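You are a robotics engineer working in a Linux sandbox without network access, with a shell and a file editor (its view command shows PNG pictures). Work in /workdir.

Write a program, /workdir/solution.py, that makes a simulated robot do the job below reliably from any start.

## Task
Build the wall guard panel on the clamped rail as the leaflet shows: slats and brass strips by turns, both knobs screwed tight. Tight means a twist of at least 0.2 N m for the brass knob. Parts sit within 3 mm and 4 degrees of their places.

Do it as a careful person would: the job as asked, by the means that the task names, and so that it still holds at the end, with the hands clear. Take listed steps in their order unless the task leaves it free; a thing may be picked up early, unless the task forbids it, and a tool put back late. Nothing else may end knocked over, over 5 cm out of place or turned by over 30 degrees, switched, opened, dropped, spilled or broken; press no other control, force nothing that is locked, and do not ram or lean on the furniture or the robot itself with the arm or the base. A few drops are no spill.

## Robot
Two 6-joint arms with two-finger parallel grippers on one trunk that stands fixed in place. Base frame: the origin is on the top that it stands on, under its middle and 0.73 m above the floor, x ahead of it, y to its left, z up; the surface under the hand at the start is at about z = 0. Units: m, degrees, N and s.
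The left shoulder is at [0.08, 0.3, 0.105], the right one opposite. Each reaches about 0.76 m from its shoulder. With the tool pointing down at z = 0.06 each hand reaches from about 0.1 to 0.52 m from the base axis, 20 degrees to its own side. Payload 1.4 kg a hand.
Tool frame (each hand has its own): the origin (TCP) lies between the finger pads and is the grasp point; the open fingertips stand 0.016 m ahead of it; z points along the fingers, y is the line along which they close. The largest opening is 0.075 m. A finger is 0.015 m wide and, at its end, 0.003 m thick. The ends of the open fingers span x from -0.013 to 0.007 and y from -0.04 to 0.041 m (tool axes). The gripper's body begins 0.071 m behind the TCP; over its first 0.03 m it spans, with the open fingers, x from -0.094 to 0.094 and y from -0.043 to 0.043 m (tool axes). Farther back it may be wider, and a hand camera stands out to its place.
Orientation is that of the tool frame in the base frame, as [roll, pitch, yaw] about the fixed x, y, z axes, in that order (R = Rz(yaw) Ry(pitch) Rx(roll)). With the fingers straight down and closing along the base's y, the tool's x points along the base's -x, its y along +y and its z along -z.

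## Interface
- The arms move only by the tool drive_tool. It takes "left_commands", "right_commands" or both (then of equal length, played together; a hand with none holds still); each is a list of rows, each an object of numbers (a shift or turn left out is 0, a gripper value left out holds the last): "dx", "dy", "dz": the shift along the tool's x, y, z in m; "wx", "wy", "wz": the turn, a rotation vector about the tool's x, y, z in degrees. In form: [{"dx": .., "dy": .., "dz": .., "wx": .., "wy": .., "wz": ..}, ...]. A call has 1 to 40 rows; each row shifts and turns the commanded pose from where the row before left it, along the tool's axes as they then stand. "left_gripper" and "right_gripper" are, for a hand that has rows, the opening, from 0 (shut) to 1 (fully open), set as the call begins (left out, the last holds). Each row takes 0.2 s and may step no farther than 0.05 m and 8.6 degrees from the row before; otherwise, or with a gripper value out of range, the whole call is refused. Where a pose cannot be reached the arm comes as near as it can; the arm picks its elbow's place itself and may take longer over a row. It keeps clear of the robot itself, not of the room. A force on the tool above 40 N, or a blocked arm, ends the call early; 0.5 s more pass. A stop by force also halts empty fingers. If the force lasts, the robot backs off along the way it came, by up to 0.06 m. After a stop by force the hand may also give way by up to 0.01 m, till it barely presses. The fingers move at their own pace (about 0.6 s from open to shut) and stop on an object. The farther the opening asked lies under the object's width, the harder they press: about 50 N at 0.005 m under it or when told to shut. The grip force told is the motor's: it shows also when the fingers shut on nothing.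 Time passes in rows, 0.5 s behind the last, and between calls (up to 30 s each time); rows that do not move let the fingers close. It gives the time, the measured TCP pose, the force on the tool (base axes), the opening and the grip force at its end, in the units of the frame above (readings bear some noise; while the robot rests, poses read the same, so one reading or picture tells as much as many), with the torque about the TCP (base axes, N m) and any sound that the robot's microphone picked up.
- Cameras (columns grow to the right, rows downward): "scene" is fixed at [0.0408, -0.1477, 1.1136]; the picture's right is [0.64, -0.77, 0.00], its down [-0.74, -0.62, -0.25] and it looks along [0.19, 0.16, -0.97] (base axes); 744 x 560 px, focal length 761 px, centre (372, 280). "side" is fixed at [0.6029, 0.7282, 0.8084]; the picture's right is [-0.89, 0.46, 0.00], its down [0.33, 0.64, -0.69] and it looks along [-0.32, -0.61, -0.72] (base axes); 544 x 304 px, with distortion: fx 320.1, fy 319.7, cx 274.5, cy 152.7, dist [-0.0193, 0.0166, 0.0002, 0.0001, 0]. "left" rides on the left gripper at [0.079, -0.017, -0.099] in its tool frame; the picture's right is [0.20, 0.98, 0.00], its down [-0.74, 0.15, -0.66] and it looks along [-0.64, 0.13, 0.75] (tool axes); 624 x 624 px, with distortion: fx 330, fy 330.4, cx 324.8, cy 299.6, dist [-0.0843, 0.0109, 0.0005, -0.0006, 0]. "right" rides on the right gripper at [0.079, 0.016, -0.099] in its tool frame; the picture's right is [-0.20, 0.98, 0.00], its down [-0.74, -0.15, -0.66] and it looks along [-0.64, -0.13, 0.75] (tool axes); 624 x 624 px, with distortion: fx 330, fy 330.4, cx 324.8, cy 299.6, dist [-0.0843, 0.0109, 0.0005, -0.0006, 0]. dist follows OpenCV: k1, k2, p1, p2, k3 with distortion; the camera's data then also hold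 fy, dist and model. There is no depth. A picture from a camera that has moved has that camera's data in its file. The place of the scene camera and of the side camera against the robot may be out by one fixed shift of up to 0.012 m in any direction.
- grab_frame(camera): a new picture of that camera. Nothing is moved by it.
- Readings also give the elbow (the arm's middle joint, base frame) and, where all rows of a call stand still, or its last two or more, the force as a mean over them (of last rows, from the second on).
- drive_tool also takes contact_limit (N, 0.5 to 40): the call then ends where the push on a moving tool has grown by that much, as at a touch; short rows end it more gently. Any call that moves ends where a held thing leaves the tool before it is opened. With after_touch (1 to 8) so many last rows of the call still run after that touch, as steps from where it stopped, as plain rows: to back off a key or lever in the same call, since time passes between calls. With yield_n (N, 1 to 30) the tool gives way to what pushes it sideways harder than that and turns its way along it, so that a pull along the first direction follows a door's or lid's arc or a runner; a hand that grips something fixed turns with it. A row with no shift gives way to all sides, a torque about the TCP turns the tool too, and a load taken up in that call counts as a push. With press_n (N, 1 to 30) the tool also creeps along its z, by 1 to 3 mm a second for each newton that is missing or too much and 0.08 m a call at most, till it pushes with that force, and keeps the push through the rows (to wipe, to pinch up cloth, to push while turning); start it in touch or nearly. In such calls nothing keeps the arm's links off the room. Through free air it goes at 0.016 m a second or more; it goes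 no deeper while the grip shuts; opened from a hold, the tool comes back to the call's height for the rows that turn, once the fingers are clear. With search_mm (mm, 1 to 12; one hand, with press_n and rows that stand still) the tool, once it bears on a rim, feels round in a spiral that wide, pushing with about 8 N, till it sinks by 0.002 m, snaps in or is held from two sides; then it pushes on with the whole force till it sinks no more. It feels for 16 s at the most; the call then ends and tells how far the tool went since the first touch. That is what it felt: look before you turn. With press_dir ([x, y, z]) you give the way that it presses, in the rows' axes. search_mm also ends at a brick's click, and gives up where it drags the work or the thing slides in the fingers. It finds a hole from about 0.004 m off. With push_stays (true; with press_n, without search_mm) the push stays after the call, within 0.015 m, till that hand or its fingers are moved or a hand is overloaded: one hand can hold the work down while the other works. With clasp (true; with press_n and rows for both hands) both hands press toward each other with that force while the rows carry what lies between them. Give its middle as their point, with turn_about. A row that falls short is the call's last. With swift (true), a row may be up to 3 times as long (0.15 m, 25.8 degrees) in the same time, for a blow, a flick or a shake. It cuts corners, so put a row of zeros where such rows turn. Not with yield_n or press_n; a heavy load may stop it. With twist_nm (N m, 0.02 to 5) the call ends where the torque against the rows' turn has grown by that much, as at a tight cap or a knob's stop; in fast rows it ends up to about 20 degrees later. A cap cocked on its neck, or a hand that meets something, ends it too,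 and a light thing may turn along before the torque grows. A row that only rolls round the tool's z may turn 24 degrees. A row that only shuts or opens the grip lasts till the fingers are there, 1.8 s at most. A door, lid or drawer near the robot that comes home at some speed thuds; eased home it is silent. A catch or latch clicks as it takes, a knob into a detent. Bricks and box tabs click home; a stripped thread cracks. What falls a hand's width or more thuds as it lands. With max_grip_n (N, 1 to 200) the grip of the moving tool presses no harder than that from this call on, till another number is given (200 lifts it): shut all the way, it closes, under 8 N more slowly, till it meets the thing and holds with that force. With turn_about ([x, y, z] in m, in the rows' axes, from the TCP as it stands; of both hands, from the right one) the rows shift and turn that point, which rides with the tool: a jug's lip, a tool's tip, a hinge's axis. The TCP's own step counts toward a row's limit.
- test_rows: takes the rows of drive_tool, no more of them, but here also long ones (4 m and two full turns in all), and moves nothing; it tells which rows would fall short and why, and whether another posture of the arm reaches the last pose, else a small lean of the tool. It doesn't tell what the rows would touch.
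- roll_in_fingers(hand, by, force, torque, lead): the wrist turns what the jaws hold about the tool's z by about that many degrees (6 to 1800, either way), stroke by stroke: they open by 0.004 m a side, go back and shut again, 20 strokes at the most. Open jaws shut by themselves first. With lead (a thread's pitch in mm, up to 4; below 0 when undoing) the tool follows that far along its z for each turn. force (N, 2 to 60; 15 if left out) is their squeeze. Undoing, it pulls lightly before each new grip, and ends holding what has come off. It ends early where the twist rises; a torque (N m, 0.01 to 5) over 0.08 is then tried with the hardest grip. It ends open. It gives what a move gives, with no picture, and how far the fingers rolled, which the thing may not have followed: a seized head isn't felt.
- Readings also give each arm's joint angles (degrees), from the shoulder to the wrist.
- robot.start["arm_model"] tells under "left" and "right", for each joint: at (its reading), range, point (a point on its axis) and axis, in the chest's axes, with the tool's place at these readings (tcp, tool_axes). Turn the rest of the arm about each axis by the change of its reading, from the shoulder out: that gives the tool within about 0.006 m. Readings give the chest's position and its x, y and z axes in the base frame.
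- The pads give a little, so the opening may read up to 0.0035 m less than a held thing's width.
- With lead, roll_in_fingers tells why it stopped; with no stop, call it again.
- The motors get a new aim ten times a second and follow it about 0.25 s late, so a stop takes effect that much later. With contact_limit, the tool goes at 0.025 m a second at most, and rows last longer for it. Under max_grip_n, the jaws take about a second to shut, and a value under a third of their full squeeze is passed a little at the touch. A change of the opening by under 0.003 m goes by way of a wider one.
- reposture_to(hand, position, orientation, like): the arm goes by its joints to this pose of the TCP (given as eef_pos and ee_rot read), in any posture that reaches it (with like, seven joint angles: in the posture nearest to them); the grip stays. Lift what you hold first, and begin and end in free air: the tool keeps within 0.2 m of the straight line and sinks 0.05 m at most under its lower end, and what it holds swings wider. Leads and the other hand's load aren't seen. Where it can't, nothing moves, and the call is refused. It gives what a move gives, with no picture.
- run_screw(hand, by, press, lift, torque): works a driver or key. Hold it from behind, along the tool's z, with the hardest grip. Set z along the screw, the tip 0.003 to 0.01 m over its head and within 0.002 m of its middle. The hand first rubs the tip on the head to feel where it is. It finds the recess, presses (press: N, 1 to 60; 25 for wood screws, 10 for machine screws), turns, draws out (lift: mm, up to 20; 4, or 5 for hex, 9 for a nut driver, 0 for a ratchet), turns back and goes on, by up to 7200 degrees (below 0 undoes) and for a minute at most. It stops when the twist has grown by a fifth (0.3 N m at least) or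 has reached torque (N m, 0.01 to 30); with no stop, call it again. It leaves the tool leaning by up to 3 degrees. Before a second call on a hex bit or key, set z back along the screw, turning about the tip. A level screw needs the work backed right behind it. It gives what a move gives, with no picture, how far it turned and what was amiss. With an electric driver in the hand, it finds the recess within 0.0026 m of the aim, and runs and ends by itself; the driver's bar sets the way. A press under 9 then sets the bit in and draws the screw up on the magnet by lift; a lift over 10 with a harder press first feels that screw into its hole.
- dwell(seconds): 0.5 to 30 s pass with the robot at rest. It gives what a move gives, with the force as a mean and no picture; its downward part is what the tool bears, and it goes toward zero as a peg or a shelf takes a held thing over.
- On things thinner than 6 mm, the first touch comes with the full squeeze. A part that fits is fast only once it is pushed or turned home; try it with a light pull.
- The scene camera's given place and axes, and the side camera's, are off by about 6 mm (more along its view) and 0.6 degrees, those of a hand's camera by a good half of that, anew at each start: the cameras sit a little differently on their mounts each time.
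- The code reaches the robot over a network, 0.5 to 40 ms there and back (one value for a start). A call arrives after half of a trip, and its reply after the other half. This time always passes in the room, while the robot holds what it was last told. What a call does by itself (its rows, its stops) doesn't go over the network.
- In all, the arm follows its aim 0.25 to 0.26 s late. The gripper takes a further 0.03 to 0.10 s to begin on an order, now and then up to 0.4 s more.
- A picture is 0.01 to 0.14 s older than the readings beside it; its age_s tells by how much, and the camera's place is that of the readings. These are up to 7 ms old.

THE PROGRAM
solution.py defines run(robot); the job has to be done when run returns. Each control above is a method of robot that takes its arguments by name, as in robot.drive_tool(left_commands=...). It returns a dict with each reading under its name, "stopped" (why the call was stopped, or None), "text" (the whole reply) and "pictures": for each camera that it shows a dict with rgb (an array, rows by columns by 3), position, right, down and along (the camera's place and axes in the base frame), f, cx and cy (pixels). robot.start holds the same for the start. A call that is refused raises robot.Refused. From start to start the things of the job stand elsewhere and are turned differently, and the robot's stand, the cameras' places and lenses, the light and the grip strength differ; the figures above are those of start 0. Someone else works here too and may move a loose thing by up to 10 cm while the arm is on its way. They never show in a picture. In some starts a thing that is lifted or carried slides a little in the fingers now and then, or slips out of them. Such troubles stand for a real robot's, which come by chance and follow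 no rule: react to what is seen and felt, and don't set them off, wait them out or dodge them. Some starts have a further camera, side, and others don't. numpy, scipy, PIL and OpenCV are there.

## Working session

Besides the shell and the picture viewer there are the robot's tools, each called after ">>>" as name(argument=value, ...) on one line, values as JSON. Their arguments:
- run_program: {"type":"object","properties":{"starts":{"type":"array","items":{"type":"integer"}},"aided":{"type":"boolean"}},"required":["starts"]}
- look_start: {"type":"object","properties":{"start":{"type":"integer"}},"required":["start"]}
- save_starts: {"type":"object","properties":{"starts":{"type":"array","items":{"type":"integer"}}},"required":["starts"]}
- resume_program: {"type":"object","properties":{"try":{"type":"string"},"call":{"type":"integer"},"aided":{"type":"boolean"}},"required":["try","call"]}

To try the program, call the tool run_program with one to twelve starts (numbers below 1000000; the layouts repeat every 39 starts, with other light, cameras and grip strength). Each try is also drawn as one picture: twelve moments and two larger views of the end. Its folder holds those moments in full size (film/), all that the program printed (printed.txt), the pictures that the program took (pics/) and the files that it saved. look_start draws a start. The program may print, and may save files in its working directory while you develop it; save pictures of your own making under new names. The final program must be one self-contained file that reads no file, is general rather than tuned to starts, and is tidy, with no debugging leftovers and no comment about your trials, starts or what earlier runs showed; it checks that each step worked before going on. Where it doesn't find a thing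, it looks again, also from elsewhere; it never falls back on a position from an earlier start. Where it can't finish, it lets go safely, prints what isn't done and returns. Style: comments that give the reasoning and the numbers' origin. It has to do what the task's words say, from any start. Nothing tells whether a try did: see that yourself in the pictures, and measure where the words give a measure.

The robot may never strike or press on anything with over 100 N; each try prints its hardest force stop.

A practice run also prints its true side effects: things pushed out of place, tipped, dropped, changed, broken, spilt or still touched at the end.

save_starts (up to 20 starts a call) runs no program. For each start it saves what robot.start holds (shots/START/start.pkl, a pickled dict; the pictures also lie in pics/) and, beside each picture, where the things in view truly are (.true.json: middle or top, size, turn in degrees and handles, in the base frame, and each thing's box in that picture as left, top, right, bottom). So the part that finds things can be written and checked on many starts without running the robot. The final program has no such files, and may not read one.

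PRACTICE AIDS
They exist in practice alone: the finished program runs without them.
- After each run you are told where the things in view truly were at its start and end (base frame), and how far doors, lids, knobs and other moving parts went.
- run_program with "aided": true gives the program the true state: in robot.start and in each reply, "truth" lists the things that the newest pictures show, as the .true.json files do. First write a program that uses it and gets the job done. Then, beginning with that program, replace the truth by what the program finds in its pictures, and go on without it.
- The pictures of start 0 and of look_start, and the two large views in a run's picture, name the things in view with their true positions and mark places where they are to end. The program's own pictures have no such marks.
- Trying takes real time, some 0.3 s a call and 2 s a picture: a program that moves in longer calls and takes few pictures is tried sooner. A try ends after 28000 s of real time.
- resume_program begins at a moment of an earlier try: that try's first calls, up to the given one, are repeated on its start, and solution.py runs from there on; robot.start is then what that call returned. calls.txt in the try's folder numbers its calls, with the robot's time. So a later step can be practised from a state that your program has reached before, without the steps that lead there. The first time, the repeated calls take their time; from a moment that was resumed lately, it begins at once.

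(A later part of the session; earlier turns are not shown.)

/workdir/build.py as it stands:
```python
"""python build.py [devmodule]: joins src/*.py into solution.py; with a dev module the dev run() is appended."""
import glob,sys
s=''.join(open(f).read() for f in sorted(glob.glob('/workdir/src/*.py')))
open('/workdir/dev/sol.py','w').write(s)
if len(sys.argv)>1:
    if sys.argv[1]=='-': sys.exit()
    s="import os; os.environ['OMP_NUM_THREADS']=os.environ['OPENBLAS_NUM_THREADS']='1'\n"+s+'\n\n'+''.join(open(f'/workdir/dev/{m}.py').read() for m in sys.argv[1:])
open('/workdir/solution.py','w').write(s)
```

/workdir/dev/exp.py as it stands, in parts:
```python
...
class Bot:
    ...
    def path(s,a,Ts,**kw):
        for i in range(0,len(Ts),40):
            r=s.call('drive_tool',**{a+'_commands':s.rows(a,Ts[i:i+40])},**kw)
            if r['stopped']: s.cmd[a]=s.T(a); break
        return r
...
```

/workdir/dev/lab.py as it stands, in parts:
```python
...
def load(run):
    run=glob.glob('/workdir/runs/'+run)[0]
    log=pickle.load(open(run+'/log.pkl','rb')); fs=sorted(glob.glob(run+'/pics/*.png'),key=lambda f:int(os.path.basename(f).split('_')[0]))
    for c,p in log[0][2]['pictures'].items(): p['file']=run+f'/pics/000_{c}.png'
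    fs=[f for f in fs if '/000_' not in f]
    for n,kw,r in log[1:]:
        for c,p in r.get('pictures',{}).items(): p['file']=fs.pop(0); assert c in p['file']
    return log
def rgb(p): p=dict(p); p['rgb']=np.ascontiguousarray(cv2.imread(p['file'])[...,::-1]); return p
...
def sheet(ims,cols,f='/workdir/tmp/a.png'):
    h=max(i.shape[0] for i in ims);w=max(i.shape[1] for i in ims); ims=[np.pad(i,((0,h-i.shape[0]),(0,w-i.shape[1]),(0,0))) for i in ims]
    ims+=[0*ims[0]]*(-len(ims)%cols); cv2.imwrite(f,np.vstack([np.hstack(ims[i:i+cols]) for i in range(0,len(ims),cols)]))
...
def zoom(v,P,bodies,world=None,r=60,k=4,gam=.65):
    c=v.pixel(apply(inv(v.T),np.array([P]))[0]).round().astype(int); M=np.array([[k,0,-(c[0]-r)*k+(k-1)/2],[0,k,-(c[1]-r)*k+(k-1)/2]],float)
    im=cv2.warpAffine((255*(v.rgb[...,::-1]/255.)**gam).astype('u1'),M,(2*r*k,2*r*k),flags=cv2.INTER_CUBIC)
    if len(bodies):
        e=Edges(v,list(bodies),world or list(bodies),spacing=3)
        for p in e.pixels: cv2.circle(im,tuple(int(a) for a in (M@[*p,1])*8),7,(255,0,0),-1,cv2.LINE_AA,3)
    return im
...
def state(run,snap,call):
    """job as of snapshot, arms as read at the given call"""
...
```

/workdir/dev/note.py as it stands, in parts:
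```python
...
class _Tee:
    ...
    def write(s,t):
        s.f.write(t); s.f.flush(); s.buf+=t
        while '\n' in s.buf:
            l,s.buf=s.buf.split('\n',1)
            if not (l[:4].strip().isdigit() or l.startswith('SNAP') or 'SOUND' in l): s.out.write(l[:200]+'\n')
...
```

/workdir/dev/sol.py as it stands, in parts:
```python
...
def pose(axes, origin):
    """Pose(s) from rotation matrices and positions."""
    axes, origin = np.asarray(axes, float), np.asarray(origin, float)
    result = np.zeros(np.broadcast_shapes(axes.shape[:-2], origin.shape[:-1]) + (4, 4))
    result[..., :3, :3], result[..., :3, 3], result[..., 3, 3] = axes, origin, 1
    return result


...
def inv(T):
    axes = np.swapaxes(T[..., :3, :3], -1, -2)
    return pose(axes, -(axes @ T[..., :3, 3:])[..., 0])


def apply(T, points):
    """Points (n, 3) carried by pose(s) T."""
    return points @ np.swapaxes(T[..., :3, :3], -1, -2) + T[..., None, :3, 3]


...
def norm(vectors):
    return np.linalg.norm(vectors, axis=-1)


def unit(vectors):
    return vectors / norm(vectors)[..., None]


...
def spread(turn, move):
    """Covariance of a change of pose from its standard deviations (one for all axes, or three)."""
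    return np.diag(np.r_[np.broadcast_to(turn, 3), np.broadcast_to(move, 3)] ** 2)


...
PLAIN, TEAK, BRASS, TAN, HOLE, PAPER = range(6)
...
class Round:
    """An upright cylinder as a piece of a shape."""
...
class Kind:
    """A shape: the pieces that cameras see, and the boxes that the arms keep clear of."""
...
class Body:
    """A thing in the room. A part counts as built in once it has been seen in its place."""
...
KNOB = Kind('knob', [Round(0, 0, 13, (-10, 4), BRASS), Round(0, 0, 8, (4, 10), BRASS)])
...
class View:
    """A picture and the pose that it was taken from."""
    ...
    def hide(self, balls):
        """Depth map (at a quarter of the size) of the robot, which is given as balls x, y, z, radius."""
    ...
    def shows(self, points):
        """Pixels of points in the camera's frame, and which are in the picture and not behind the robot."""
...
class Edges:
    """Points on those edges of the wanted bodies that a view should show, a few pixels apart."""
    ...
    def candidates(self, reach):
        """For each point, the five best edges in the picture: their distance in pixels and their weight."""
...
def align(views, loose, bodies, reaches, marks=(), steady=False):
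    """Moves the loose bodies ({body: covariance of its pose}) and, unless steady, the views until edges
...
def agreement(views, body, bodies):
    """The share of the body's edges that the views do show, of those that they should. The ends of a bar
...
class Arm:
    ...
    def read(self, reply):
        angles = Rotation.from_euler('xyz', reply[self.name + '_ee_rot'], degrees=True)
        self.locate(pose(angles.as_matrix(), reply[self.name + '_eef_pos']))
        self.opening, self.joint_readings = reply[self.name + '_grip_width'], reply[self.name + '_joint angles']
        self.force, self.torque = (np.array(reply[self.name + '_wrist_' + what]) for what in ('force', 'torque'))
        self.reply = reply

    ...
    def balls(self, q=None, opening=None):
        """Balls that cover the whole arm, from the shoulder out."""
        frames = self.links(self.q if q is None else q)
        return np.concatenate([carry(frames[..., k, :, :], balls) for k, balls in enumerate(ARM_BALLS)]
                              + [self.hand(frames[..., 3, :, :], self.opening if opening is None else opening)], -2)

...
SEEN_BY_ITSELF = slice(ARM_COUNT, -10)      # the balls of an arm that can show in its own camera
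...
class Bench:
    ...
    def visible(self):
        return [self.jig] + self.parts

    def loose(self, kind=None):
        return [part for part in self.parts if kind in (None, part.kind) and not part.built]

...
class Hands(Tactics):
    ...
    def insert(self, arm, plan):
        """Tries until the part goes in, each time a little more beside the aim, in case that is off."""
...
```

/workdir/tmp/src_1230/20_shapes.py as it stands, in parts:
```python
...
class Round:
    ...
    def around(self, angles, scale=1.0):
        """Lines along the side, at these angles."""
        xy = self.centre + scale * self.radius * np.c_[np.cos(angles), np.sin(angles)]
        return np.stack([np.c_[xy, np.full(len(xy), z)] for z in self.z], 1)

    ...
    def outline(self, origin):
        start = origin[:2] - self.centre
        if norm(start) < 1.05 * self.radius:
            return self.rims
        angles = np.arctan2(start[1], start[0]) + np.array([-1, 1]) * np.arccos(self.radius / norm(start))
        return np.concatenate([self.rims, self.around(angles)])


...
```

```bash
cd /workdir && cat tmp/calls.py | head -30; python tmp/calls.py runs/019_start24 468 476; python tmp/calls.py runs/019_start24 652 661; ls runs/019_start24/pics | awk 'NR%12==0' | tr '\n' ' '
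```

```text
import sys; sys.path.insert(0,'/workdir/dev')
from lab import *
run,a,b=sys.argv[1],int(sys.argv[2]),int(sys.argv[3]); d=glob.glob('/workdir/runs/'+run)[0]
log=pickle.load(open(d+'/log.pkl','rb')); np.set_printoptions(precision=1,suppress=True,linewidth=200)
aim={}
def rd(r,n): return pose(Rotation.from_euler('xyz',r[n+'_ee_rot'],degrees=True).as_matrix(),r[n+'_eef_pos'])
M={'left':shift(.06,.3,.105),'right':shift(.06,-.3,.105)}
for n in M: aim[n]=rd(log[0][2],n)
for i,(f,kw,r) in enumerate(log[:b+1]):
    n=next((n for n in M if n+'_commands' in kw or kw.get('hand')==n),None)
    if n:
        for row in kw.get(n+'_commands',[]):
            g=lambda k:row.get(k,0); aim[n]=aim[n]@pose(Rotation.from_rotvec([g('wx'),g('wy'),g('wz')],degrees=True).as_matrix(),[g('dx'),g('dy'),g('dz')])
        want=joints(inv(M[n])@aim[n])/DEG
        if r['stopped'] or f=='reposture_to': aim[n]=rd(r,n)
    if i>=a:
        if n: print(i,f'{r["time"]:.0f}s',f[:5],n[0],len(kw.get(n+'_commands',[])),'q',joints(inv(M[n])@rd(r,n))/DEG,'lag',want-joints(inv(M[n])@rd(r,n))/DEG,'p',(np.array(r[n+'_eef_pos'])/MM).round(),'F',np.array(r[n+'_wrist_force']),f"w{r[n+'_grip_width']/MM:.1f}",r['stopped'] or '',[l for l in r['text'].split('\n') if 'reach' in l or 'heard' in l or 'sound' in l] or '')
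        else: print(i,f,kw)
006_side.png 021_left.png 036_left.png 051_right.png 066_right.png 092_right.png 120_right.png 160_left.png 188_left.png 212_right.png 242_left.png 266_left.png 294_right.png 320_left.png 342_left.png 371_right.png 397_left.png 417_left.png 443_right.png 465_left.png 480_left.png 501_right.png 527_left.png 539_left.png 552_right.png 564_right.png 583_side.png 595_left.png 607_left.png 620_right.png 632_right.png 649_left.png 661_left.png 673_right.png 686_right.png Traceback (most recent call last):
  File "/workdir/tmp/calls.py", line 3, in <module>
    run,a,b=sys.argv[1],int(sys.argv[2]),int(sys.argv[3]); d=glob.glob('/workdir/runs/'+run)[0]
                                                             ~~~~~~~~~~~~~~~~~~~~~~~~~~~~~~~^^^
IndexError: list index out of range
Traceback (most recent call last):
  File "/workdir/tmp/calls.py", line 3, in <module>
    run,a,b=sys.argv[1],int(sys.argv[2]),int(sys.argv[3]); d=glob.glob('/workdir/runs/'+run)[0]
                                                             ~~~~~~~~~~~~~~~~~~~~~~~~~~~~~~~^^^
IndexError: list index out of range
```

```bash
cd /workdir && sed -n 1,105p dev/lab.py
```

```text
import os; os.environ['OMP_NUM_THREADS']=os.environ['OPENBLAS_NUM_THREADS']='1'
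import sys; sys.path.insert(0,'/workdir/dev')
from sol import *
import sol,pickle,glob,json,time
cv2.setNumThreads(1)
np.set_printoptions(precision=2,suppress=True,linewidth=200)
FX={int(k):v for k,v in json.load(open('/workdir/dev/fx.json')).items()}
def load(run):
    run=glob.glob('/workdir/runs/'+run)[0]
    log=pickle.load(open(run+'/log.pkl','rb')); fs=sorted(glob.glob(run+'/pics/*.png'),key=lambda f:int(os.path.basename(f).split('_')[0]))
    for c,p in log[0][2]['pictures'].items(): p['file']=run+f'/pics/000_{c}.png'
    fs=[f for f in fs if '/000_' not in f]
    for n,kw,r in log[1:]:
        for c,p in r.get('pictures',{}).items(): p['file']=fs.pop(0); assert c in p['file']
    return log
def rgb(p): p=dict(p); p['rgb']=np.ascontiguousarray(cv2.imread(p['file'])[...,::-1]); return p
def truth(start):
    T={}
    for f in sorted(glob.glob(f'/workdir/shots/{start%39}/pics/*.true.json')):
        for t in json.load(open(f))['things']: T[(t['name'],tuple(t['centre']))]=t
    return list(T.values())
KINDS={'grooved stile':STILE,'teak slat':SLAT,'brass strip':STRIP,'top rail':RAIL,'brass knob':KNOB}
def tbodies(start):
    return [Body(KINDS[t['name']],shift(*t['centre'])@spin('z',t['yaw']*DEG)@spin('x',t['tilt']*DEG if t['tilt']==90 else 0)) for t in truth(start) if t['name'] in KINDS and (t['tilt']<30 or t['tilt']==90)]
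def show(v,bodies=(),balls=None,k=1.5,world=None):
    im=cv2.resize((255*(v.rgb[...,::-1]/255.)**0.65).astype('u1'),None,fx=k,fy=k,interpolation=cv2.INTER_CUBIC)
    if len(bodies):
        e=Edges(v,list(bodies),world or list(bodies)); pl,w=e.candidates(3); ok=(w*np.exp(-.5*pl**2)).max(1)>.1
        for p,o in zip(e.pixels,ok): cv2.circle(im,tuple(int(a) for a in((p+.5)*k-.5)*8),8,(0,255,0) if o else (255,0,255),-1,cv2.LINE_AA,3)
    if balls is not None:
        m=cv2.resize((v.robot_depth<9).astype('u1'),None,fx=4*k,fy=4*k,interpolation=cv2.INTER_NEAREST)
        cv2.drawContours(im,cv2.findContours(m,cv2.RETR_LIST,cv2.CHAIN_APPROX_NONE)[0],-1,(0,255,255),1)
    return im
def sheet(ims,cols,f='/workdir/tmp/a.png'):
    h=max(i.shape[0] for i in ims);w=max(i.shape[1] for i in ims); ims=[np.pad(i,((0,h-i.shape[0]),(0,w-i.shape[1]),(0,0))) for i in ims]
    ims+=[0*ims[0]]*(-len(ims)%cols); cv2.imwrite(f,np.vstack([np.hstack(ims[i:i+cols]) for i in range(0,len(ims),cols)]))
def survey_views(run):
    log=load(run)
    class R: start=log[0][2]
    arms={n:Arm(R,n) for n in('left','right')}; cams={n:a.camera for n,a in arms.items()}
    for c,p in R.start['pictures'].items(): cams.setdefault(c,Camera(c,p))
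    V=[]
    for n,kw,r in log[1:]:
        if 'time' in r:
            for a in arms.values(): a.read(r)
        for c,p in r.get('pictures',{}).items():
            v=View(cams[c],rgb(p)); v.state={n:(a.q,a.opening) for n,a in arms.items()}; V.append(v)
    def rehide():
        for v in V:
            for n,a in arms.items(): a.q,a.opening=v.state[n]
            v.hide(np.concatenate([a.balls()[slice(ARM_COUNT,-10) if n==v.camera.name else slice(None)] for n,a in arms.items()]+[MAST_BALLS]))
    rehide()
    return arms,V,rehide
def calibrated(s):
    arms,V,rehide=survey_views(f'007_start{s}'); V=V[:24]
    Ts,J,err=pickle.load(open(f'/workdir/tmp/cal{s}.pkl','rb'))
    for v,T in zip(V,Ts): v.camera.errors=err[v.camera.name]; v.predict(); v.T=T
    rehide(); return arms,V,Body(JIG,J),rehide
def zoom(v,P,bodies,world=None,r=60,k=4,gam=.65):
    c=v.pixel(apply(inv(v.T),np.array([P]))[0]).round().astype(int); M=np.array([[k,0,-(c[0]-r)*k+(k-1)/2],[0,k,-(c[1]-r)*k+(k-1)/2]],float)
    im=cv2.warpAffine((255*(v.rgb[...,::-1]/255.)**gam).astype('u1'),M,(2*r*k,2*r*k),flags=cv2.INTER_CUBIC)
    if len(bodies):
        e=Edges(v,list(bodies),world or list(bodies),spacing=3)
        for p in e.pixels: cv2.circle(im,tuple(int(a) for a in (M@[*p,1])*8),7,(255,0,0),-1,cv2.LINE_AA,3)
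    return im
def nearest(V,P,n):
    d=[norm(v.T[:3,3]-P)/v.focal[0] if v.shows(apply(inv(v.T),np.array([P])+[[0,0,0],[.01,0,0],[0,.01,0],[-.01,-.01,0]]))[1].all() else 9 for v in V]
    return [V[i] for i in np.argsort(d)[:n]]
def world(s):
    """arms (uncalibrated), jig, room, parts of layout s from the truth"""
    st=pickle.load(open(f'/workdir/shots/{s}/start.pkl','rb'))
    class R: start=st
    arms=[Arm(R,n) for n in('left','right')]; jig=Body(JIG,shift(*FX[s]))
    room=[Body(TABLE,jig.T),Body(ROOM,jig.T),Body(LEAFLET,jig.T@shift(.115)@spin('y',35*DEG))]
    f=f'/workdir/tmp/parts{s}.pkl'
    if os.path.exists(f):
        G=shift(*FX[s])@inv(pickle.load(open(f'/workdir/tmp/cal{s}.pkl','rb'))[1]); K={k.name:k for k in KIT}
        P=[Body(K[n],G@T) for n,T in pickle.load(open(f,'rb'))]; B=tbodies(s)
        P=[next((b for b in B if b.kind is p.kind and norm(b.T[:3,3]-p.T[:3,3])<.01),p) if p.kind is not STILE else p for p in P]
    else: P=tbodies(s)
    return arms,jig,room,P
def describe(p):
    if p is None: return '--'
    T=p.part.T@p.grasp; U=p.route.poses[p.last]@p.grasp; L=2 if p.part.kind is KNOB else p.part.kind.half.argmax(); c=apply(p.grasp,np.array([[-MM,0,.012]]))[0]
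    return f"{p.arm.name[0]}{p.cost:.1f}(t{np.arccos(-T[2,2])/DEG:.0f}/{np.arccos(-U[2,2])/DEG:.0f} u{abs(c[L])/MM:.0f} w{p.width/MM:.0f}"+(f" fall{(p.route.poses[p.last]-p.route.poses[-1])[2,3]/MM:.0f}" if p.last<len(p.route.poses)-1 else '')+')'
def state(run,snap,call):
    """job as of snapshot, arms as read at the given call"""
    d=glob.glob('/workdir/runs/'+run)[0]; S=pickle.load(open(f'{d}/snap{snap}.pkl','rb')); log=pickle.load(open(d+'/log.pkl','rb'))
    class R: start=S['start']
    job=Job(R); K={k.name:k for k in KIT}; job.jig=Body(JIG,S['jig']); job.furnish()
    for n,T,b,st in S['parts']: p=Body(K[n],T); p.built,p.staged=b,st; job.parts.append(p)
    for c in job.fixed+[a.camera for a in job.arms]: c.errors,c.doubt=S['cams'][c.name]
    for a,(aim,droop,drag,seat) in zip(job.arms,S['arms']): a.aim,a.droop,a.drag,a.camera.seat=aim,droop,drag,seat
    for n,kw,r in log[:call+1]:
        if 'time' in r and 'left_eef_pos' in r:
            for a in job.arms: a.read(r)
    return job,log
def picture(job,f):
    p=json.load(open(f[:-4]+'.json')); p['rgb']=np.ascontiguousarray(cv2.imread(f)[...,::-1]); name=f[:-4].split('_')[-1]
    v=View({c.name:c for c in job.fixed+[a.camera for a in job.arms]}[name],p); return v
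def draw_balls(im,v,B,k=1,col=(0,255,255)):
    c=apply(inv(v.T),B[:,:3]); P=v.pixel(c)
    for p,d,r in zip(P,c,B[:,3]):
        if d[2]>.02 and abs(p).max()<3000: cv2.circle(im,tuple(int(a) for a in (p+.5)*k),int(r/norm(d)*v.focal[0]*k),col,1,cv2.LINE_AA)
    return im
```

```bash
cd /workdir && python tmp/calls.py 019_start24 468 476 | cut -c1-230; python tmp/calls.py 019_start24 654 661 | cut -c1-230; python - <<'E'
import sys; sys.path.insert(0,'/workdir/dev')
from lab import *
log=load('019_start24')
fs=[(i,p['file']) for i,(n,kw,r) in enumerate(log) for c,p in r.get('pictures',{}).items() if c in('scene','side') and 440<i<540]
print(fs)
ims=[cv2.imread(f) for i,f in fs if i>470][:2]
sheet([cv2.resize(i,None,fx=560/i.shape[0],fy=560/i.shape[0]) for i in ims],2)
E
```

```text
468 grab_frame {'camera': 'left'}
469 1014s drive l 10 q [ 51.6 -15.7 137.5  57.2   0.3  50.7] lag [ 0.9 -0.3  0.4 -0.1  0.   0.6] p [136. 449.  40.] F [ 0.  -0.2 -0.7] w33.9  
470 1016s drive l 9 q [ 52.2 -13.7 140.8  52.3   0.7  51.2] lag [ 0.7 -0.4  0.5 -0.4 -0.   0.5] p [135. 449.  20.] F [ 0.6 -0.5 -0.1] w33.9  
471 1018s drive l 2 q [ 52.2 -13.7 141.   52.3   0.6  51.2] lag [ 0.7 -0.4  0.4 -0.4  0.1  0.5] p [134. 449.  20.] F [-0.4  0.   0.9] w17.0  
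472 1020s drive l 11 q [ 51.8 -17.  132.9  63.8   0.7  50.9] lag [ 0.7 -0.9 -0.1  0.2  0.   0.4] p [135. 448.  64.] F [ 0.7  0.5 -1.7] w17.0  
473 1024s drive l 36 q [ 53.6 -24.5  97.4  31.1   9.6  40.9] lag [  3.1  -6.  -27.4 -25.2   9.   -8.2] p [270. 586. 384.] F [0.6 0.5 0.7] w0.0 stopped in row 16 (left hand): the held thing left the tool; the commanded pose is now 
474 1025s drive l 2 q [ 53.6 -24.5  97.4  31.1   9.6  40.9] lag [0. 0. 0. 0. 0. 0.] p [270. 586. 384.] F [ 0.3 -0.5  0. ] w0.0  
475 1026s drive l 2 q [ 53.5 -24.5  97.2  31.3   9.5  40.8] lag [ 0.1 -0.   0.1 -0.2  0.1  0. ] p [270. 585. 384.] F [ 0.1 -0.2  0.6] w28.0  
476 1029s drive l 12 q [ 56.8 -32.   96.9  38.9  12.   41.8] lag [ 0.  -0.2 -0.3  0.1  0.2  0.2] p [232. 552. 397.] F [-0.4 -0.5 -0.3] w28.0  
654 1514s drive l 9 q [-63.8  19.6 110.9  56.4 -15.7  70.2] lag [-0.   0.1  0.7 -0.4 -0.7  0.2] p [265.  75.  21.] F [-0.4  0.1  0.6] w41.9  
655 1515s drive l 2 q [-63.9  19.5 111.1  56.2 -16.1  70.5] lag [ 0.   0.2  0.6 -0.3 -0.3 -0.1] p [266.  76.  21.] F [ 0.1 -0.4  2.3] w25.6  
656 1518s drive l 11 q [-63.7  16.3 105.   65.8 -16.2  70.6] lag [-0.1 -0.7  0.3  0.1 -0.6  0.1] p [267.  76.  64.] F [ 0.4 -0.1 -1.2] w25.6  
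657 1524s drive l 15 q [-66.   -6.9 102.8  53.3 -12.9  52.2] lag [-0.4 -0.8  0.3 -0.8 -0.6 -0.4] p [260.  26. 191.] F [ 0.8  0.5 -0.9] w25.6  
658 1528s drive l 19 q [-68.3 -23.6  84.9  36.4   6.2  27. ] lag [-0.8 -0.7  0.4 -1.3 -0.6 -0.1] p [185. -10. 446.] F [ 0.1 -0.7 -0.4] w25.6  
659 1534s drive l 27 q [ 14.9 -30.5  75.8  36.3 -13.7 -68.6] lag [ 0.4 -0.5 -0.2 -0.8  0.  -0.4] p [314. 367. 567.] F [ 0.8  0.3 -0.6] w25.6  
660 1539s drive l 29 q [ 14.  -32.1 137.2  75.3  15.8 -71.8] lag [ 0.1 -0.2  1.7  1.3  0.5  0.3] p [194. 245. 100.] F [-0.5 -1.   0.2] w0.0 stopped in row 23 (left hand): the held thing left the tool; the commanded pose is now the
[(442, '/workdir/runs/019_start24/pics/481_scene.png'), (480, '/workdir/runs/019_start24/pics/520_scene.png'), (481, '/workdir/runs/019_start24/pics/521_side.png')]
```

View /workdir/tmp/a.png

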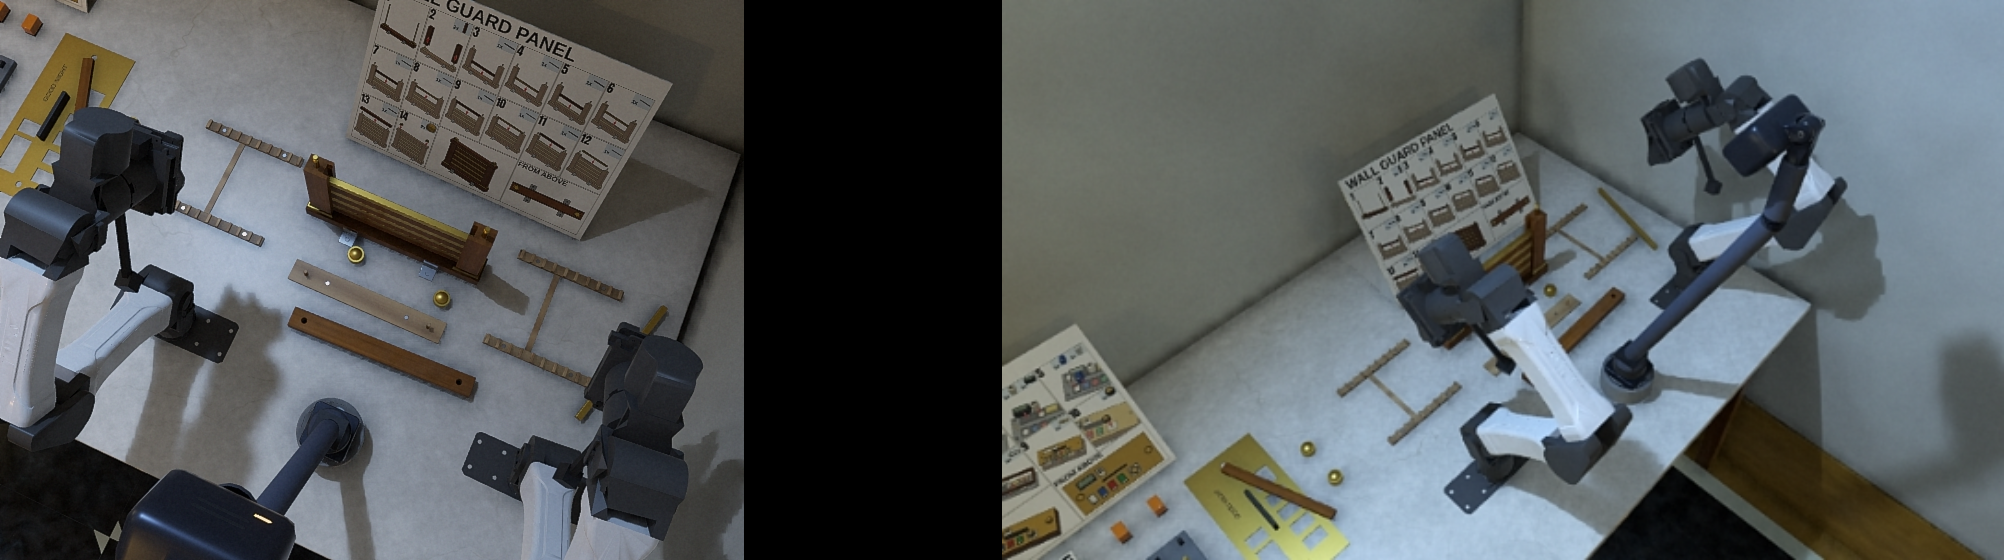

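```bash
cd /workdir && grep -h -E 'take +knob' runs/019_start*/notes.txt | cut -c1-140; cat > tmp/k1.py <<'E'
import sys; sys.path.insert(0,'/workdir/dev')
from lab import *
import re
def knob_views(runs):
    out=[]
    for run in runs:
        d=glob.glob('/workdir/runs/'+run)[0]; log=load(run)
        snaps=sorted(int(os.path.basename(f)[4:-4]) for f in glob.glob(d+'/snap*.pkl'))
        for l in open(d+'/notes.txt'):
            m=re.match(r' *(\d+) +\d+s (take|seat) ',l)
            if not m: continue
            n=int(m[1]); sn=max(s for s in snaps if s<=n)
            job,_=state(run,sn,n)
            for c,p in log[n][2].get('pictures',{}).items():
                a=[a for a in job.arms if a.name==c][0]; v=View(a.camera,rgb(p))
                for k in job.loose(KNOB):
                    P=apply(inv(v.T),k.T[None,:3,3]); px,ok=v.shows(P)
                    if ok[0] and norm(P[0])<.2 and (abs(px[0]-312)<260).all():
                        v.hide(a.balls()[SEEN_BY_ITSELF])
                        if v.shows(apply(inv(v.T)@k.T,KNOB.corners))[1].mean()>.7: out.append((norm(P[0]),run,n,job,v,k))
    return sorted(out,key=lambda o:o[0])
if __name__=='__main__':
    O=knob_views(['019_start4','019_start24','019_start36','019_start17','019_start7'])
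    ims=[]
    for d,run,n,job,v,k in O[:18:1]:
        el=np.degrees(np.arcsin(unit(v.T[:3,3]-k.T[:3,3])[2])); print(run,n,round(d,3),round(el))
        ims.append(zoom(v,k.T[:3,3],[],r=50,k=3))
    sheet(ims,6)
E
python tmp/k1.py
```

```text
 535 1193s take  knob [-54.  46.   9.] l5.6(t15/10 u1 w26 fall0) 0.63/78 e0.00/0 [0. 0. 0. 0. 0. 0.] l1.4
 594 1351s take  knob [-54.  46.   9.] l5.6(t15/10 u1 w26 fall0) 0.66/81 e0.00/0 [0. 0. 0. 0. 0. 0.] l1.5
 652 1508s take  knob [-54.  46.  10.] l5.8(t20/15 u1 w26 fall0) 0.69/82 e0.00/0 [-0.  -0.  -0.   0.2  0.8  0.1] l1.2
  58  159s take  knob [ 68. -13.   8.] l5.8(t7/30 u1 w26 fall0) 0.54/63 e0.00/0 [0. 0. 0. 0. 0. 0.] l2.0
 119  318s take  knob [ 68. -13.   8.] l6.2(t6/30 u1 w26 fall0) 0.55/61 e0.00/0 [0. 0. 0. 0. 0. 0.] l1.5
 179  465s take  knob [ 68. -13.   8.] l6.4(t6/30 u1 w26 fall0) 0.59/59 e0.00/0 [0. 0. 0. 0. 0. 0.] l1.1
 239  612s take  knob [ 68. -13.   8.] l6.0(t7/30 u1 w26 fall0) 0.55/59 e0.00/0 [0. 0. 0. 0. 0. 0.] l1.3
  59  163s take  knob [ 42. 104.   8.] l7.1(t3/5 u1 w26 fall0) 0.69/66 e0.00/0 [ 1.5  4.8 -0.9  1.6 -0.   0.9] l1.5
 227  526s take  knob [-67.  -9.   7.] l6.2(t4/5 u1 w26 fall0) 0.57/77 e0.00/0 [0. 0. 0. 0. 0. 0.] l1.0
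 285  672s take  knob [-67.  71.   8.] r6.4(t5/5 u1 w26 fall0) 0.67/74 e0.00/0 [-0.   0.   0.  -0.8  0.7  0.1] r1.7
 307  718s take  knob [-168.  -24.   10.] l2.8(t34/35 u1 w26 fall0) 0.59/66 e0.00/0 [0. 0. 0. 0. 0. 0.] l1.6
 363  852s take  knob [-168.  -23.    9.] l3.5(t30/35 u1 w26 fall0) 0.62/54 e0.00/0 [0. 0. 0. 0. 0. 0.] l1.0
019_start4 363 0.137 43
019_start36 58 0.171 59
019_start36 179 0.172 59
019_start36 239 0.172 58
019_start24 594 0.172 76
019_start24 535 0.172 77
019_start4 227 0.173 63
019_start4 363 0.174 32
019_start36 119 0.174 58
019_start4 307 0.174 28
019_start24 652 0.175 81
019_start4 285 0.175 60
019_start4 174 0.19 70
```

View /workdir/tmp/a.png

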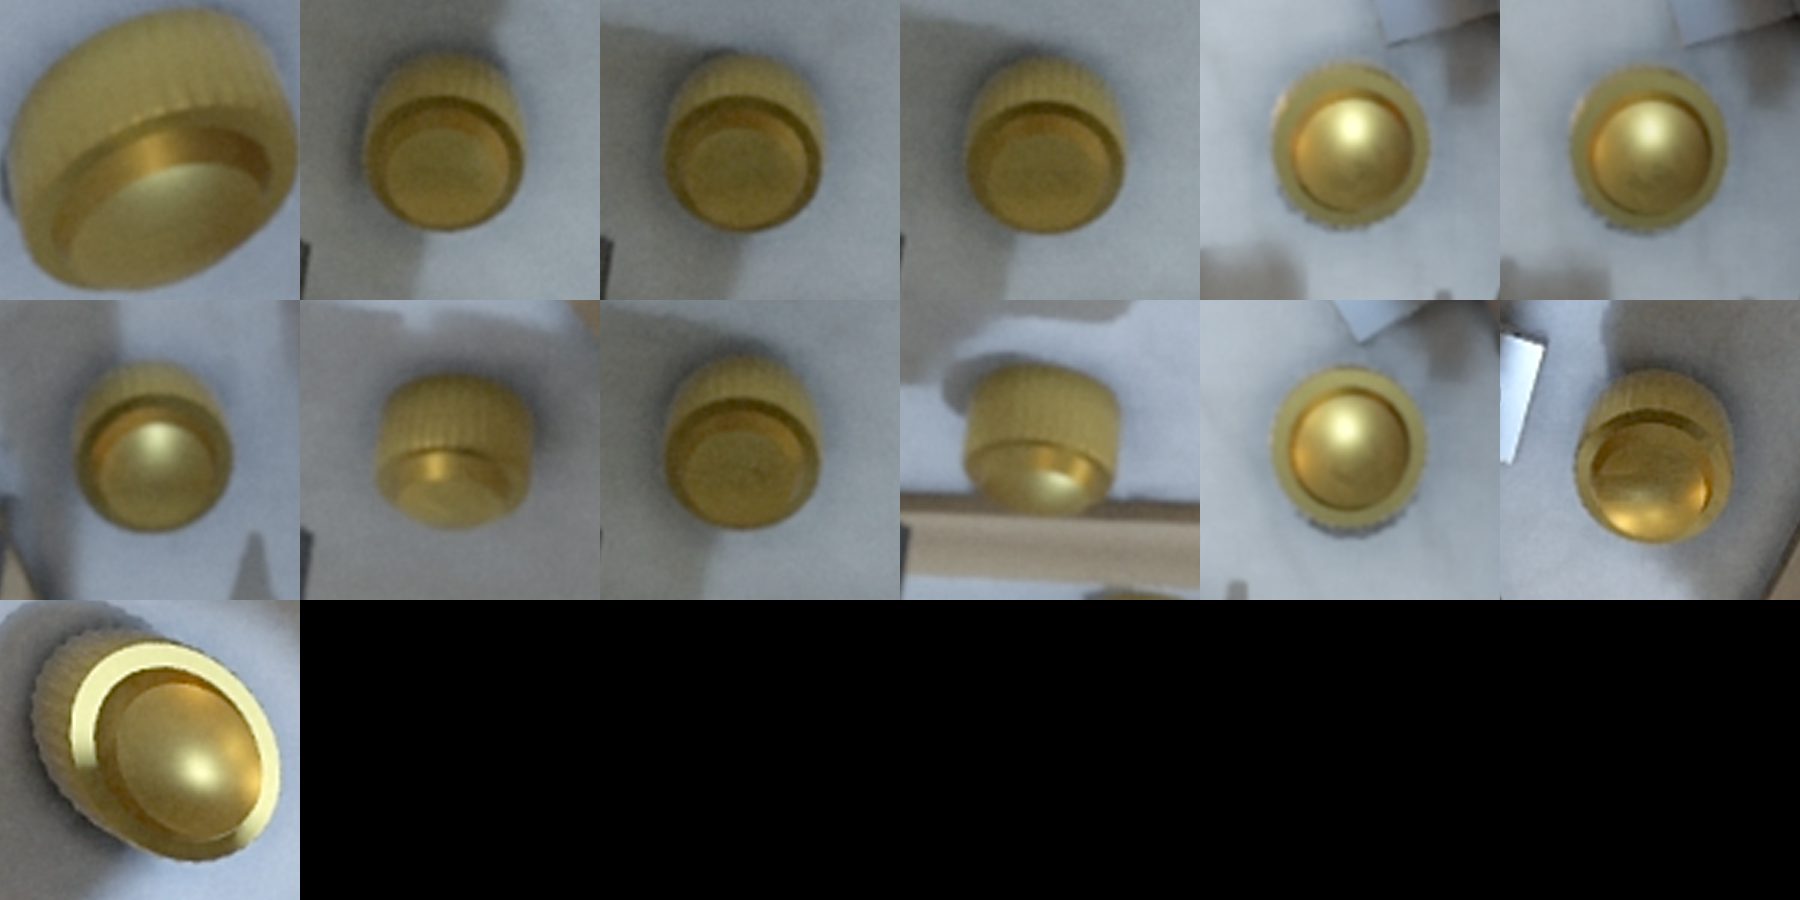

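```bash
cd /workdir && cat > tmp/k2.py <<'E'
import sys; sys.path.insert(0,'/workdir/dev'); sys.path.insert(0,'/workdir/tmp')
from lab import *
from k1 import knob_views
O=knob_views(['019_start4','019_start24','019_start36'])
for d,run,n,job,v,k in O:
    B=[b for b in job.visible() if b.kind is not KNOB]; align([v],{},B,(7,4,3),B); k.T0=pose(np.eye(3),[*k.T[:2,3],.01])
def score(p,show=False):
    r1,z0,h1,r2,h2=p; K=Kind('knob',[Round(0,0,r1,(z0-10,h1-10),BRASS),Round(0,0,r2,(h1-10,h2-10),BRASS)]); s=[]; ims=[]; ag=[]
    for d,run,n,job,v,k in O:
        b=Body(K,k.T0); align([v],{b:spread(1e-4,[.003,.003,.0003])},[b],(8,5,3),steady=True)
        e=Edges(v,[b],[b],spacing=2); pl,w=e.candidates(3); s.append((w*np.exp(-.5*(pl/.8)**2)).max(1).mean()); ag.append(agreement([v],b,[b]))
        if show: ims.append(zoom(v,b.T[:3,3],[b],r=50,k=3))
    if show: sheet(ims[:12],6); print(np.array(ag))
    return np.mean(s)
p=np.array([13,0,15,10.4,18.3]); best=score(p)
for st in (.6,.3,.15):
    for it in range(2):
        for i in range(5):
            for sg in (1,-1):
                q=p.copy(); q[i]+=sg*st; s=score(q)
                if s>best: p,best=q,s; break
    print(p,best)
score(p,True)
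E
python tmp/k2.py
```

```text
[12.4  1.2 15.6 10.4 17.1] 0.4683873018589305
[12.7  1.8 15.3 10.4 16.5] 0.5120465597617456
[12.7   1.95 15.6  10.4  16.2 ] 0.5379946809322494
[0.91 0.83 0.84 0.83 0.66 0.71 0.84 0.85 0.84 0.83 0.8  0.8  0.85]
```

View /workdir/tmp/a.png

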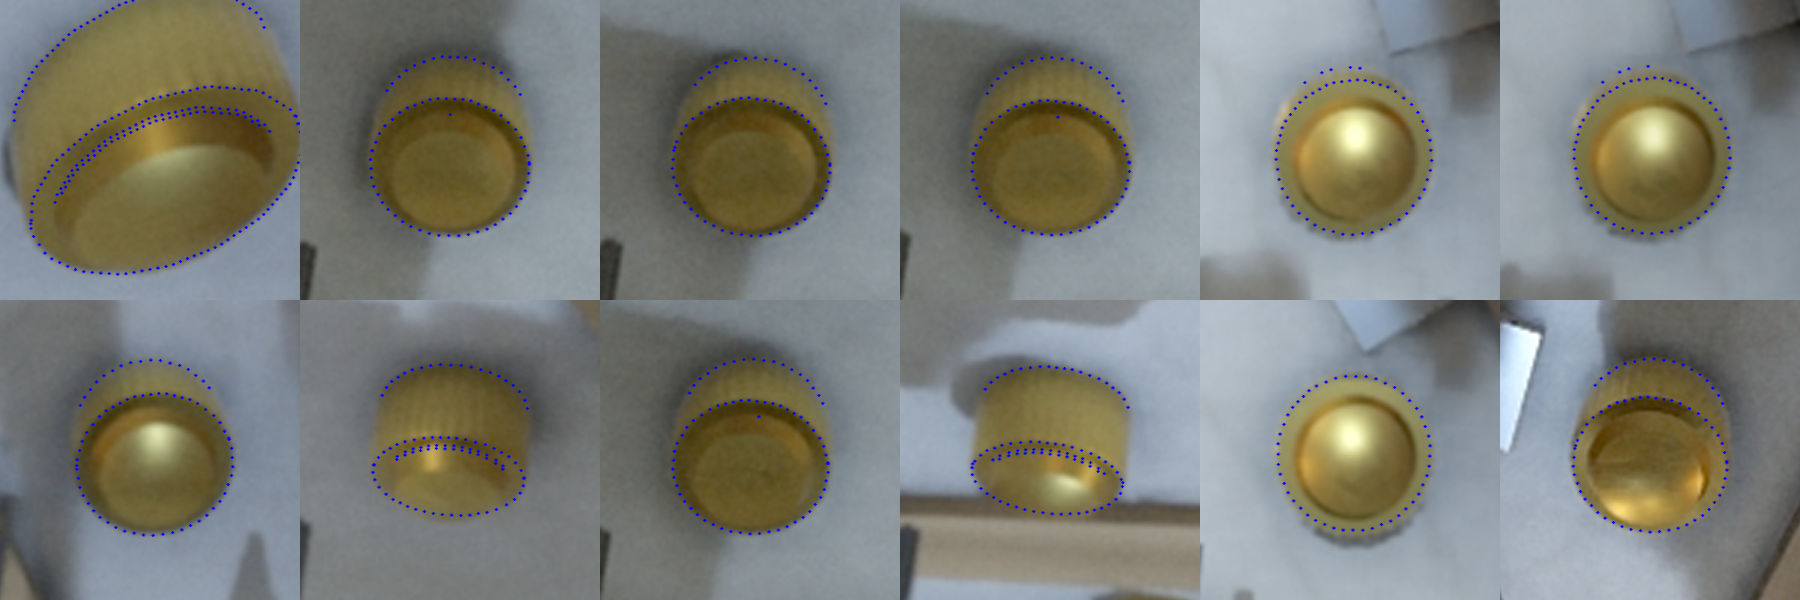

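```bash
cd /workdir && python - <<'E'
import re
p='src/20_shapes.py'; s=open(p).read()
s=s.replace("""        angles = np.arctan2(start[1], start[0]) + np.array([-1, 1]) * np.arccos(self.radius / norm(start))
        return np.concatenate([self.rims, self.around(angles)])""","""        # The side lines are moved a little towards the eye, to the depth at which rays just inside them end.
        angles = np.arctan2(start[1], start[0]) + np.array([-1, 1]) * (np.arccos(self.radius / norm(start)) - 0.2)
        return np.concatenate([self.rims, self.around(angles, 1 / np.cos(0.2))])""")
open(p,'w').write(s)
E
python build.py - ; sed -i 's/p=np.array(\[13,0,15,10.4,18.3\])/p=np.array([12.8,1,15.8,9.8,19.6])/; s/for st in (.6,.3,.15)/for st in (.3,.15)/' tmp/k2.py; python tmp/k2.py; ls runs/019_start24/film; python - <<'E'
import cv2,numpy as np
a=cv2.imread('/workdir/tmp/a.png'); import glob
f=sorted(glob.glob('/workdir/runs/019_start24/film/*'))[-1]; b=cv2.imread(f); print(f,b.shape)
b=cv2.resize(b,None,fx=600/b.shape[0],fy=600/b.shape[0]); a=a[:,:1200]
cv2.imwrite('/workdir/tmp/a.png',np.hstack([a,b]))
E
```

```text
[12.8  1.6 15.2 10.4 19. ] 0.47247064899293173
[12.8   1.9  15.35 10.25 18.7 ] 0.4797513556308186
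[0.7  0.79 0.8  0.78 0.76 0.79 0.81 0.7  0.8  0.76 0.82 0.78 0.84]
00_0s.png
01_52s.png
02_176s.png
03_253s.png
04_387s.png
05_543s.png
06_732s.png
07_823s.png
08_933s.png
09_1040s.png
10_1367s.png
11_1539s.png
/workdir/runs/019_start24/film/11_1539s.png (400, 640, 3)
```

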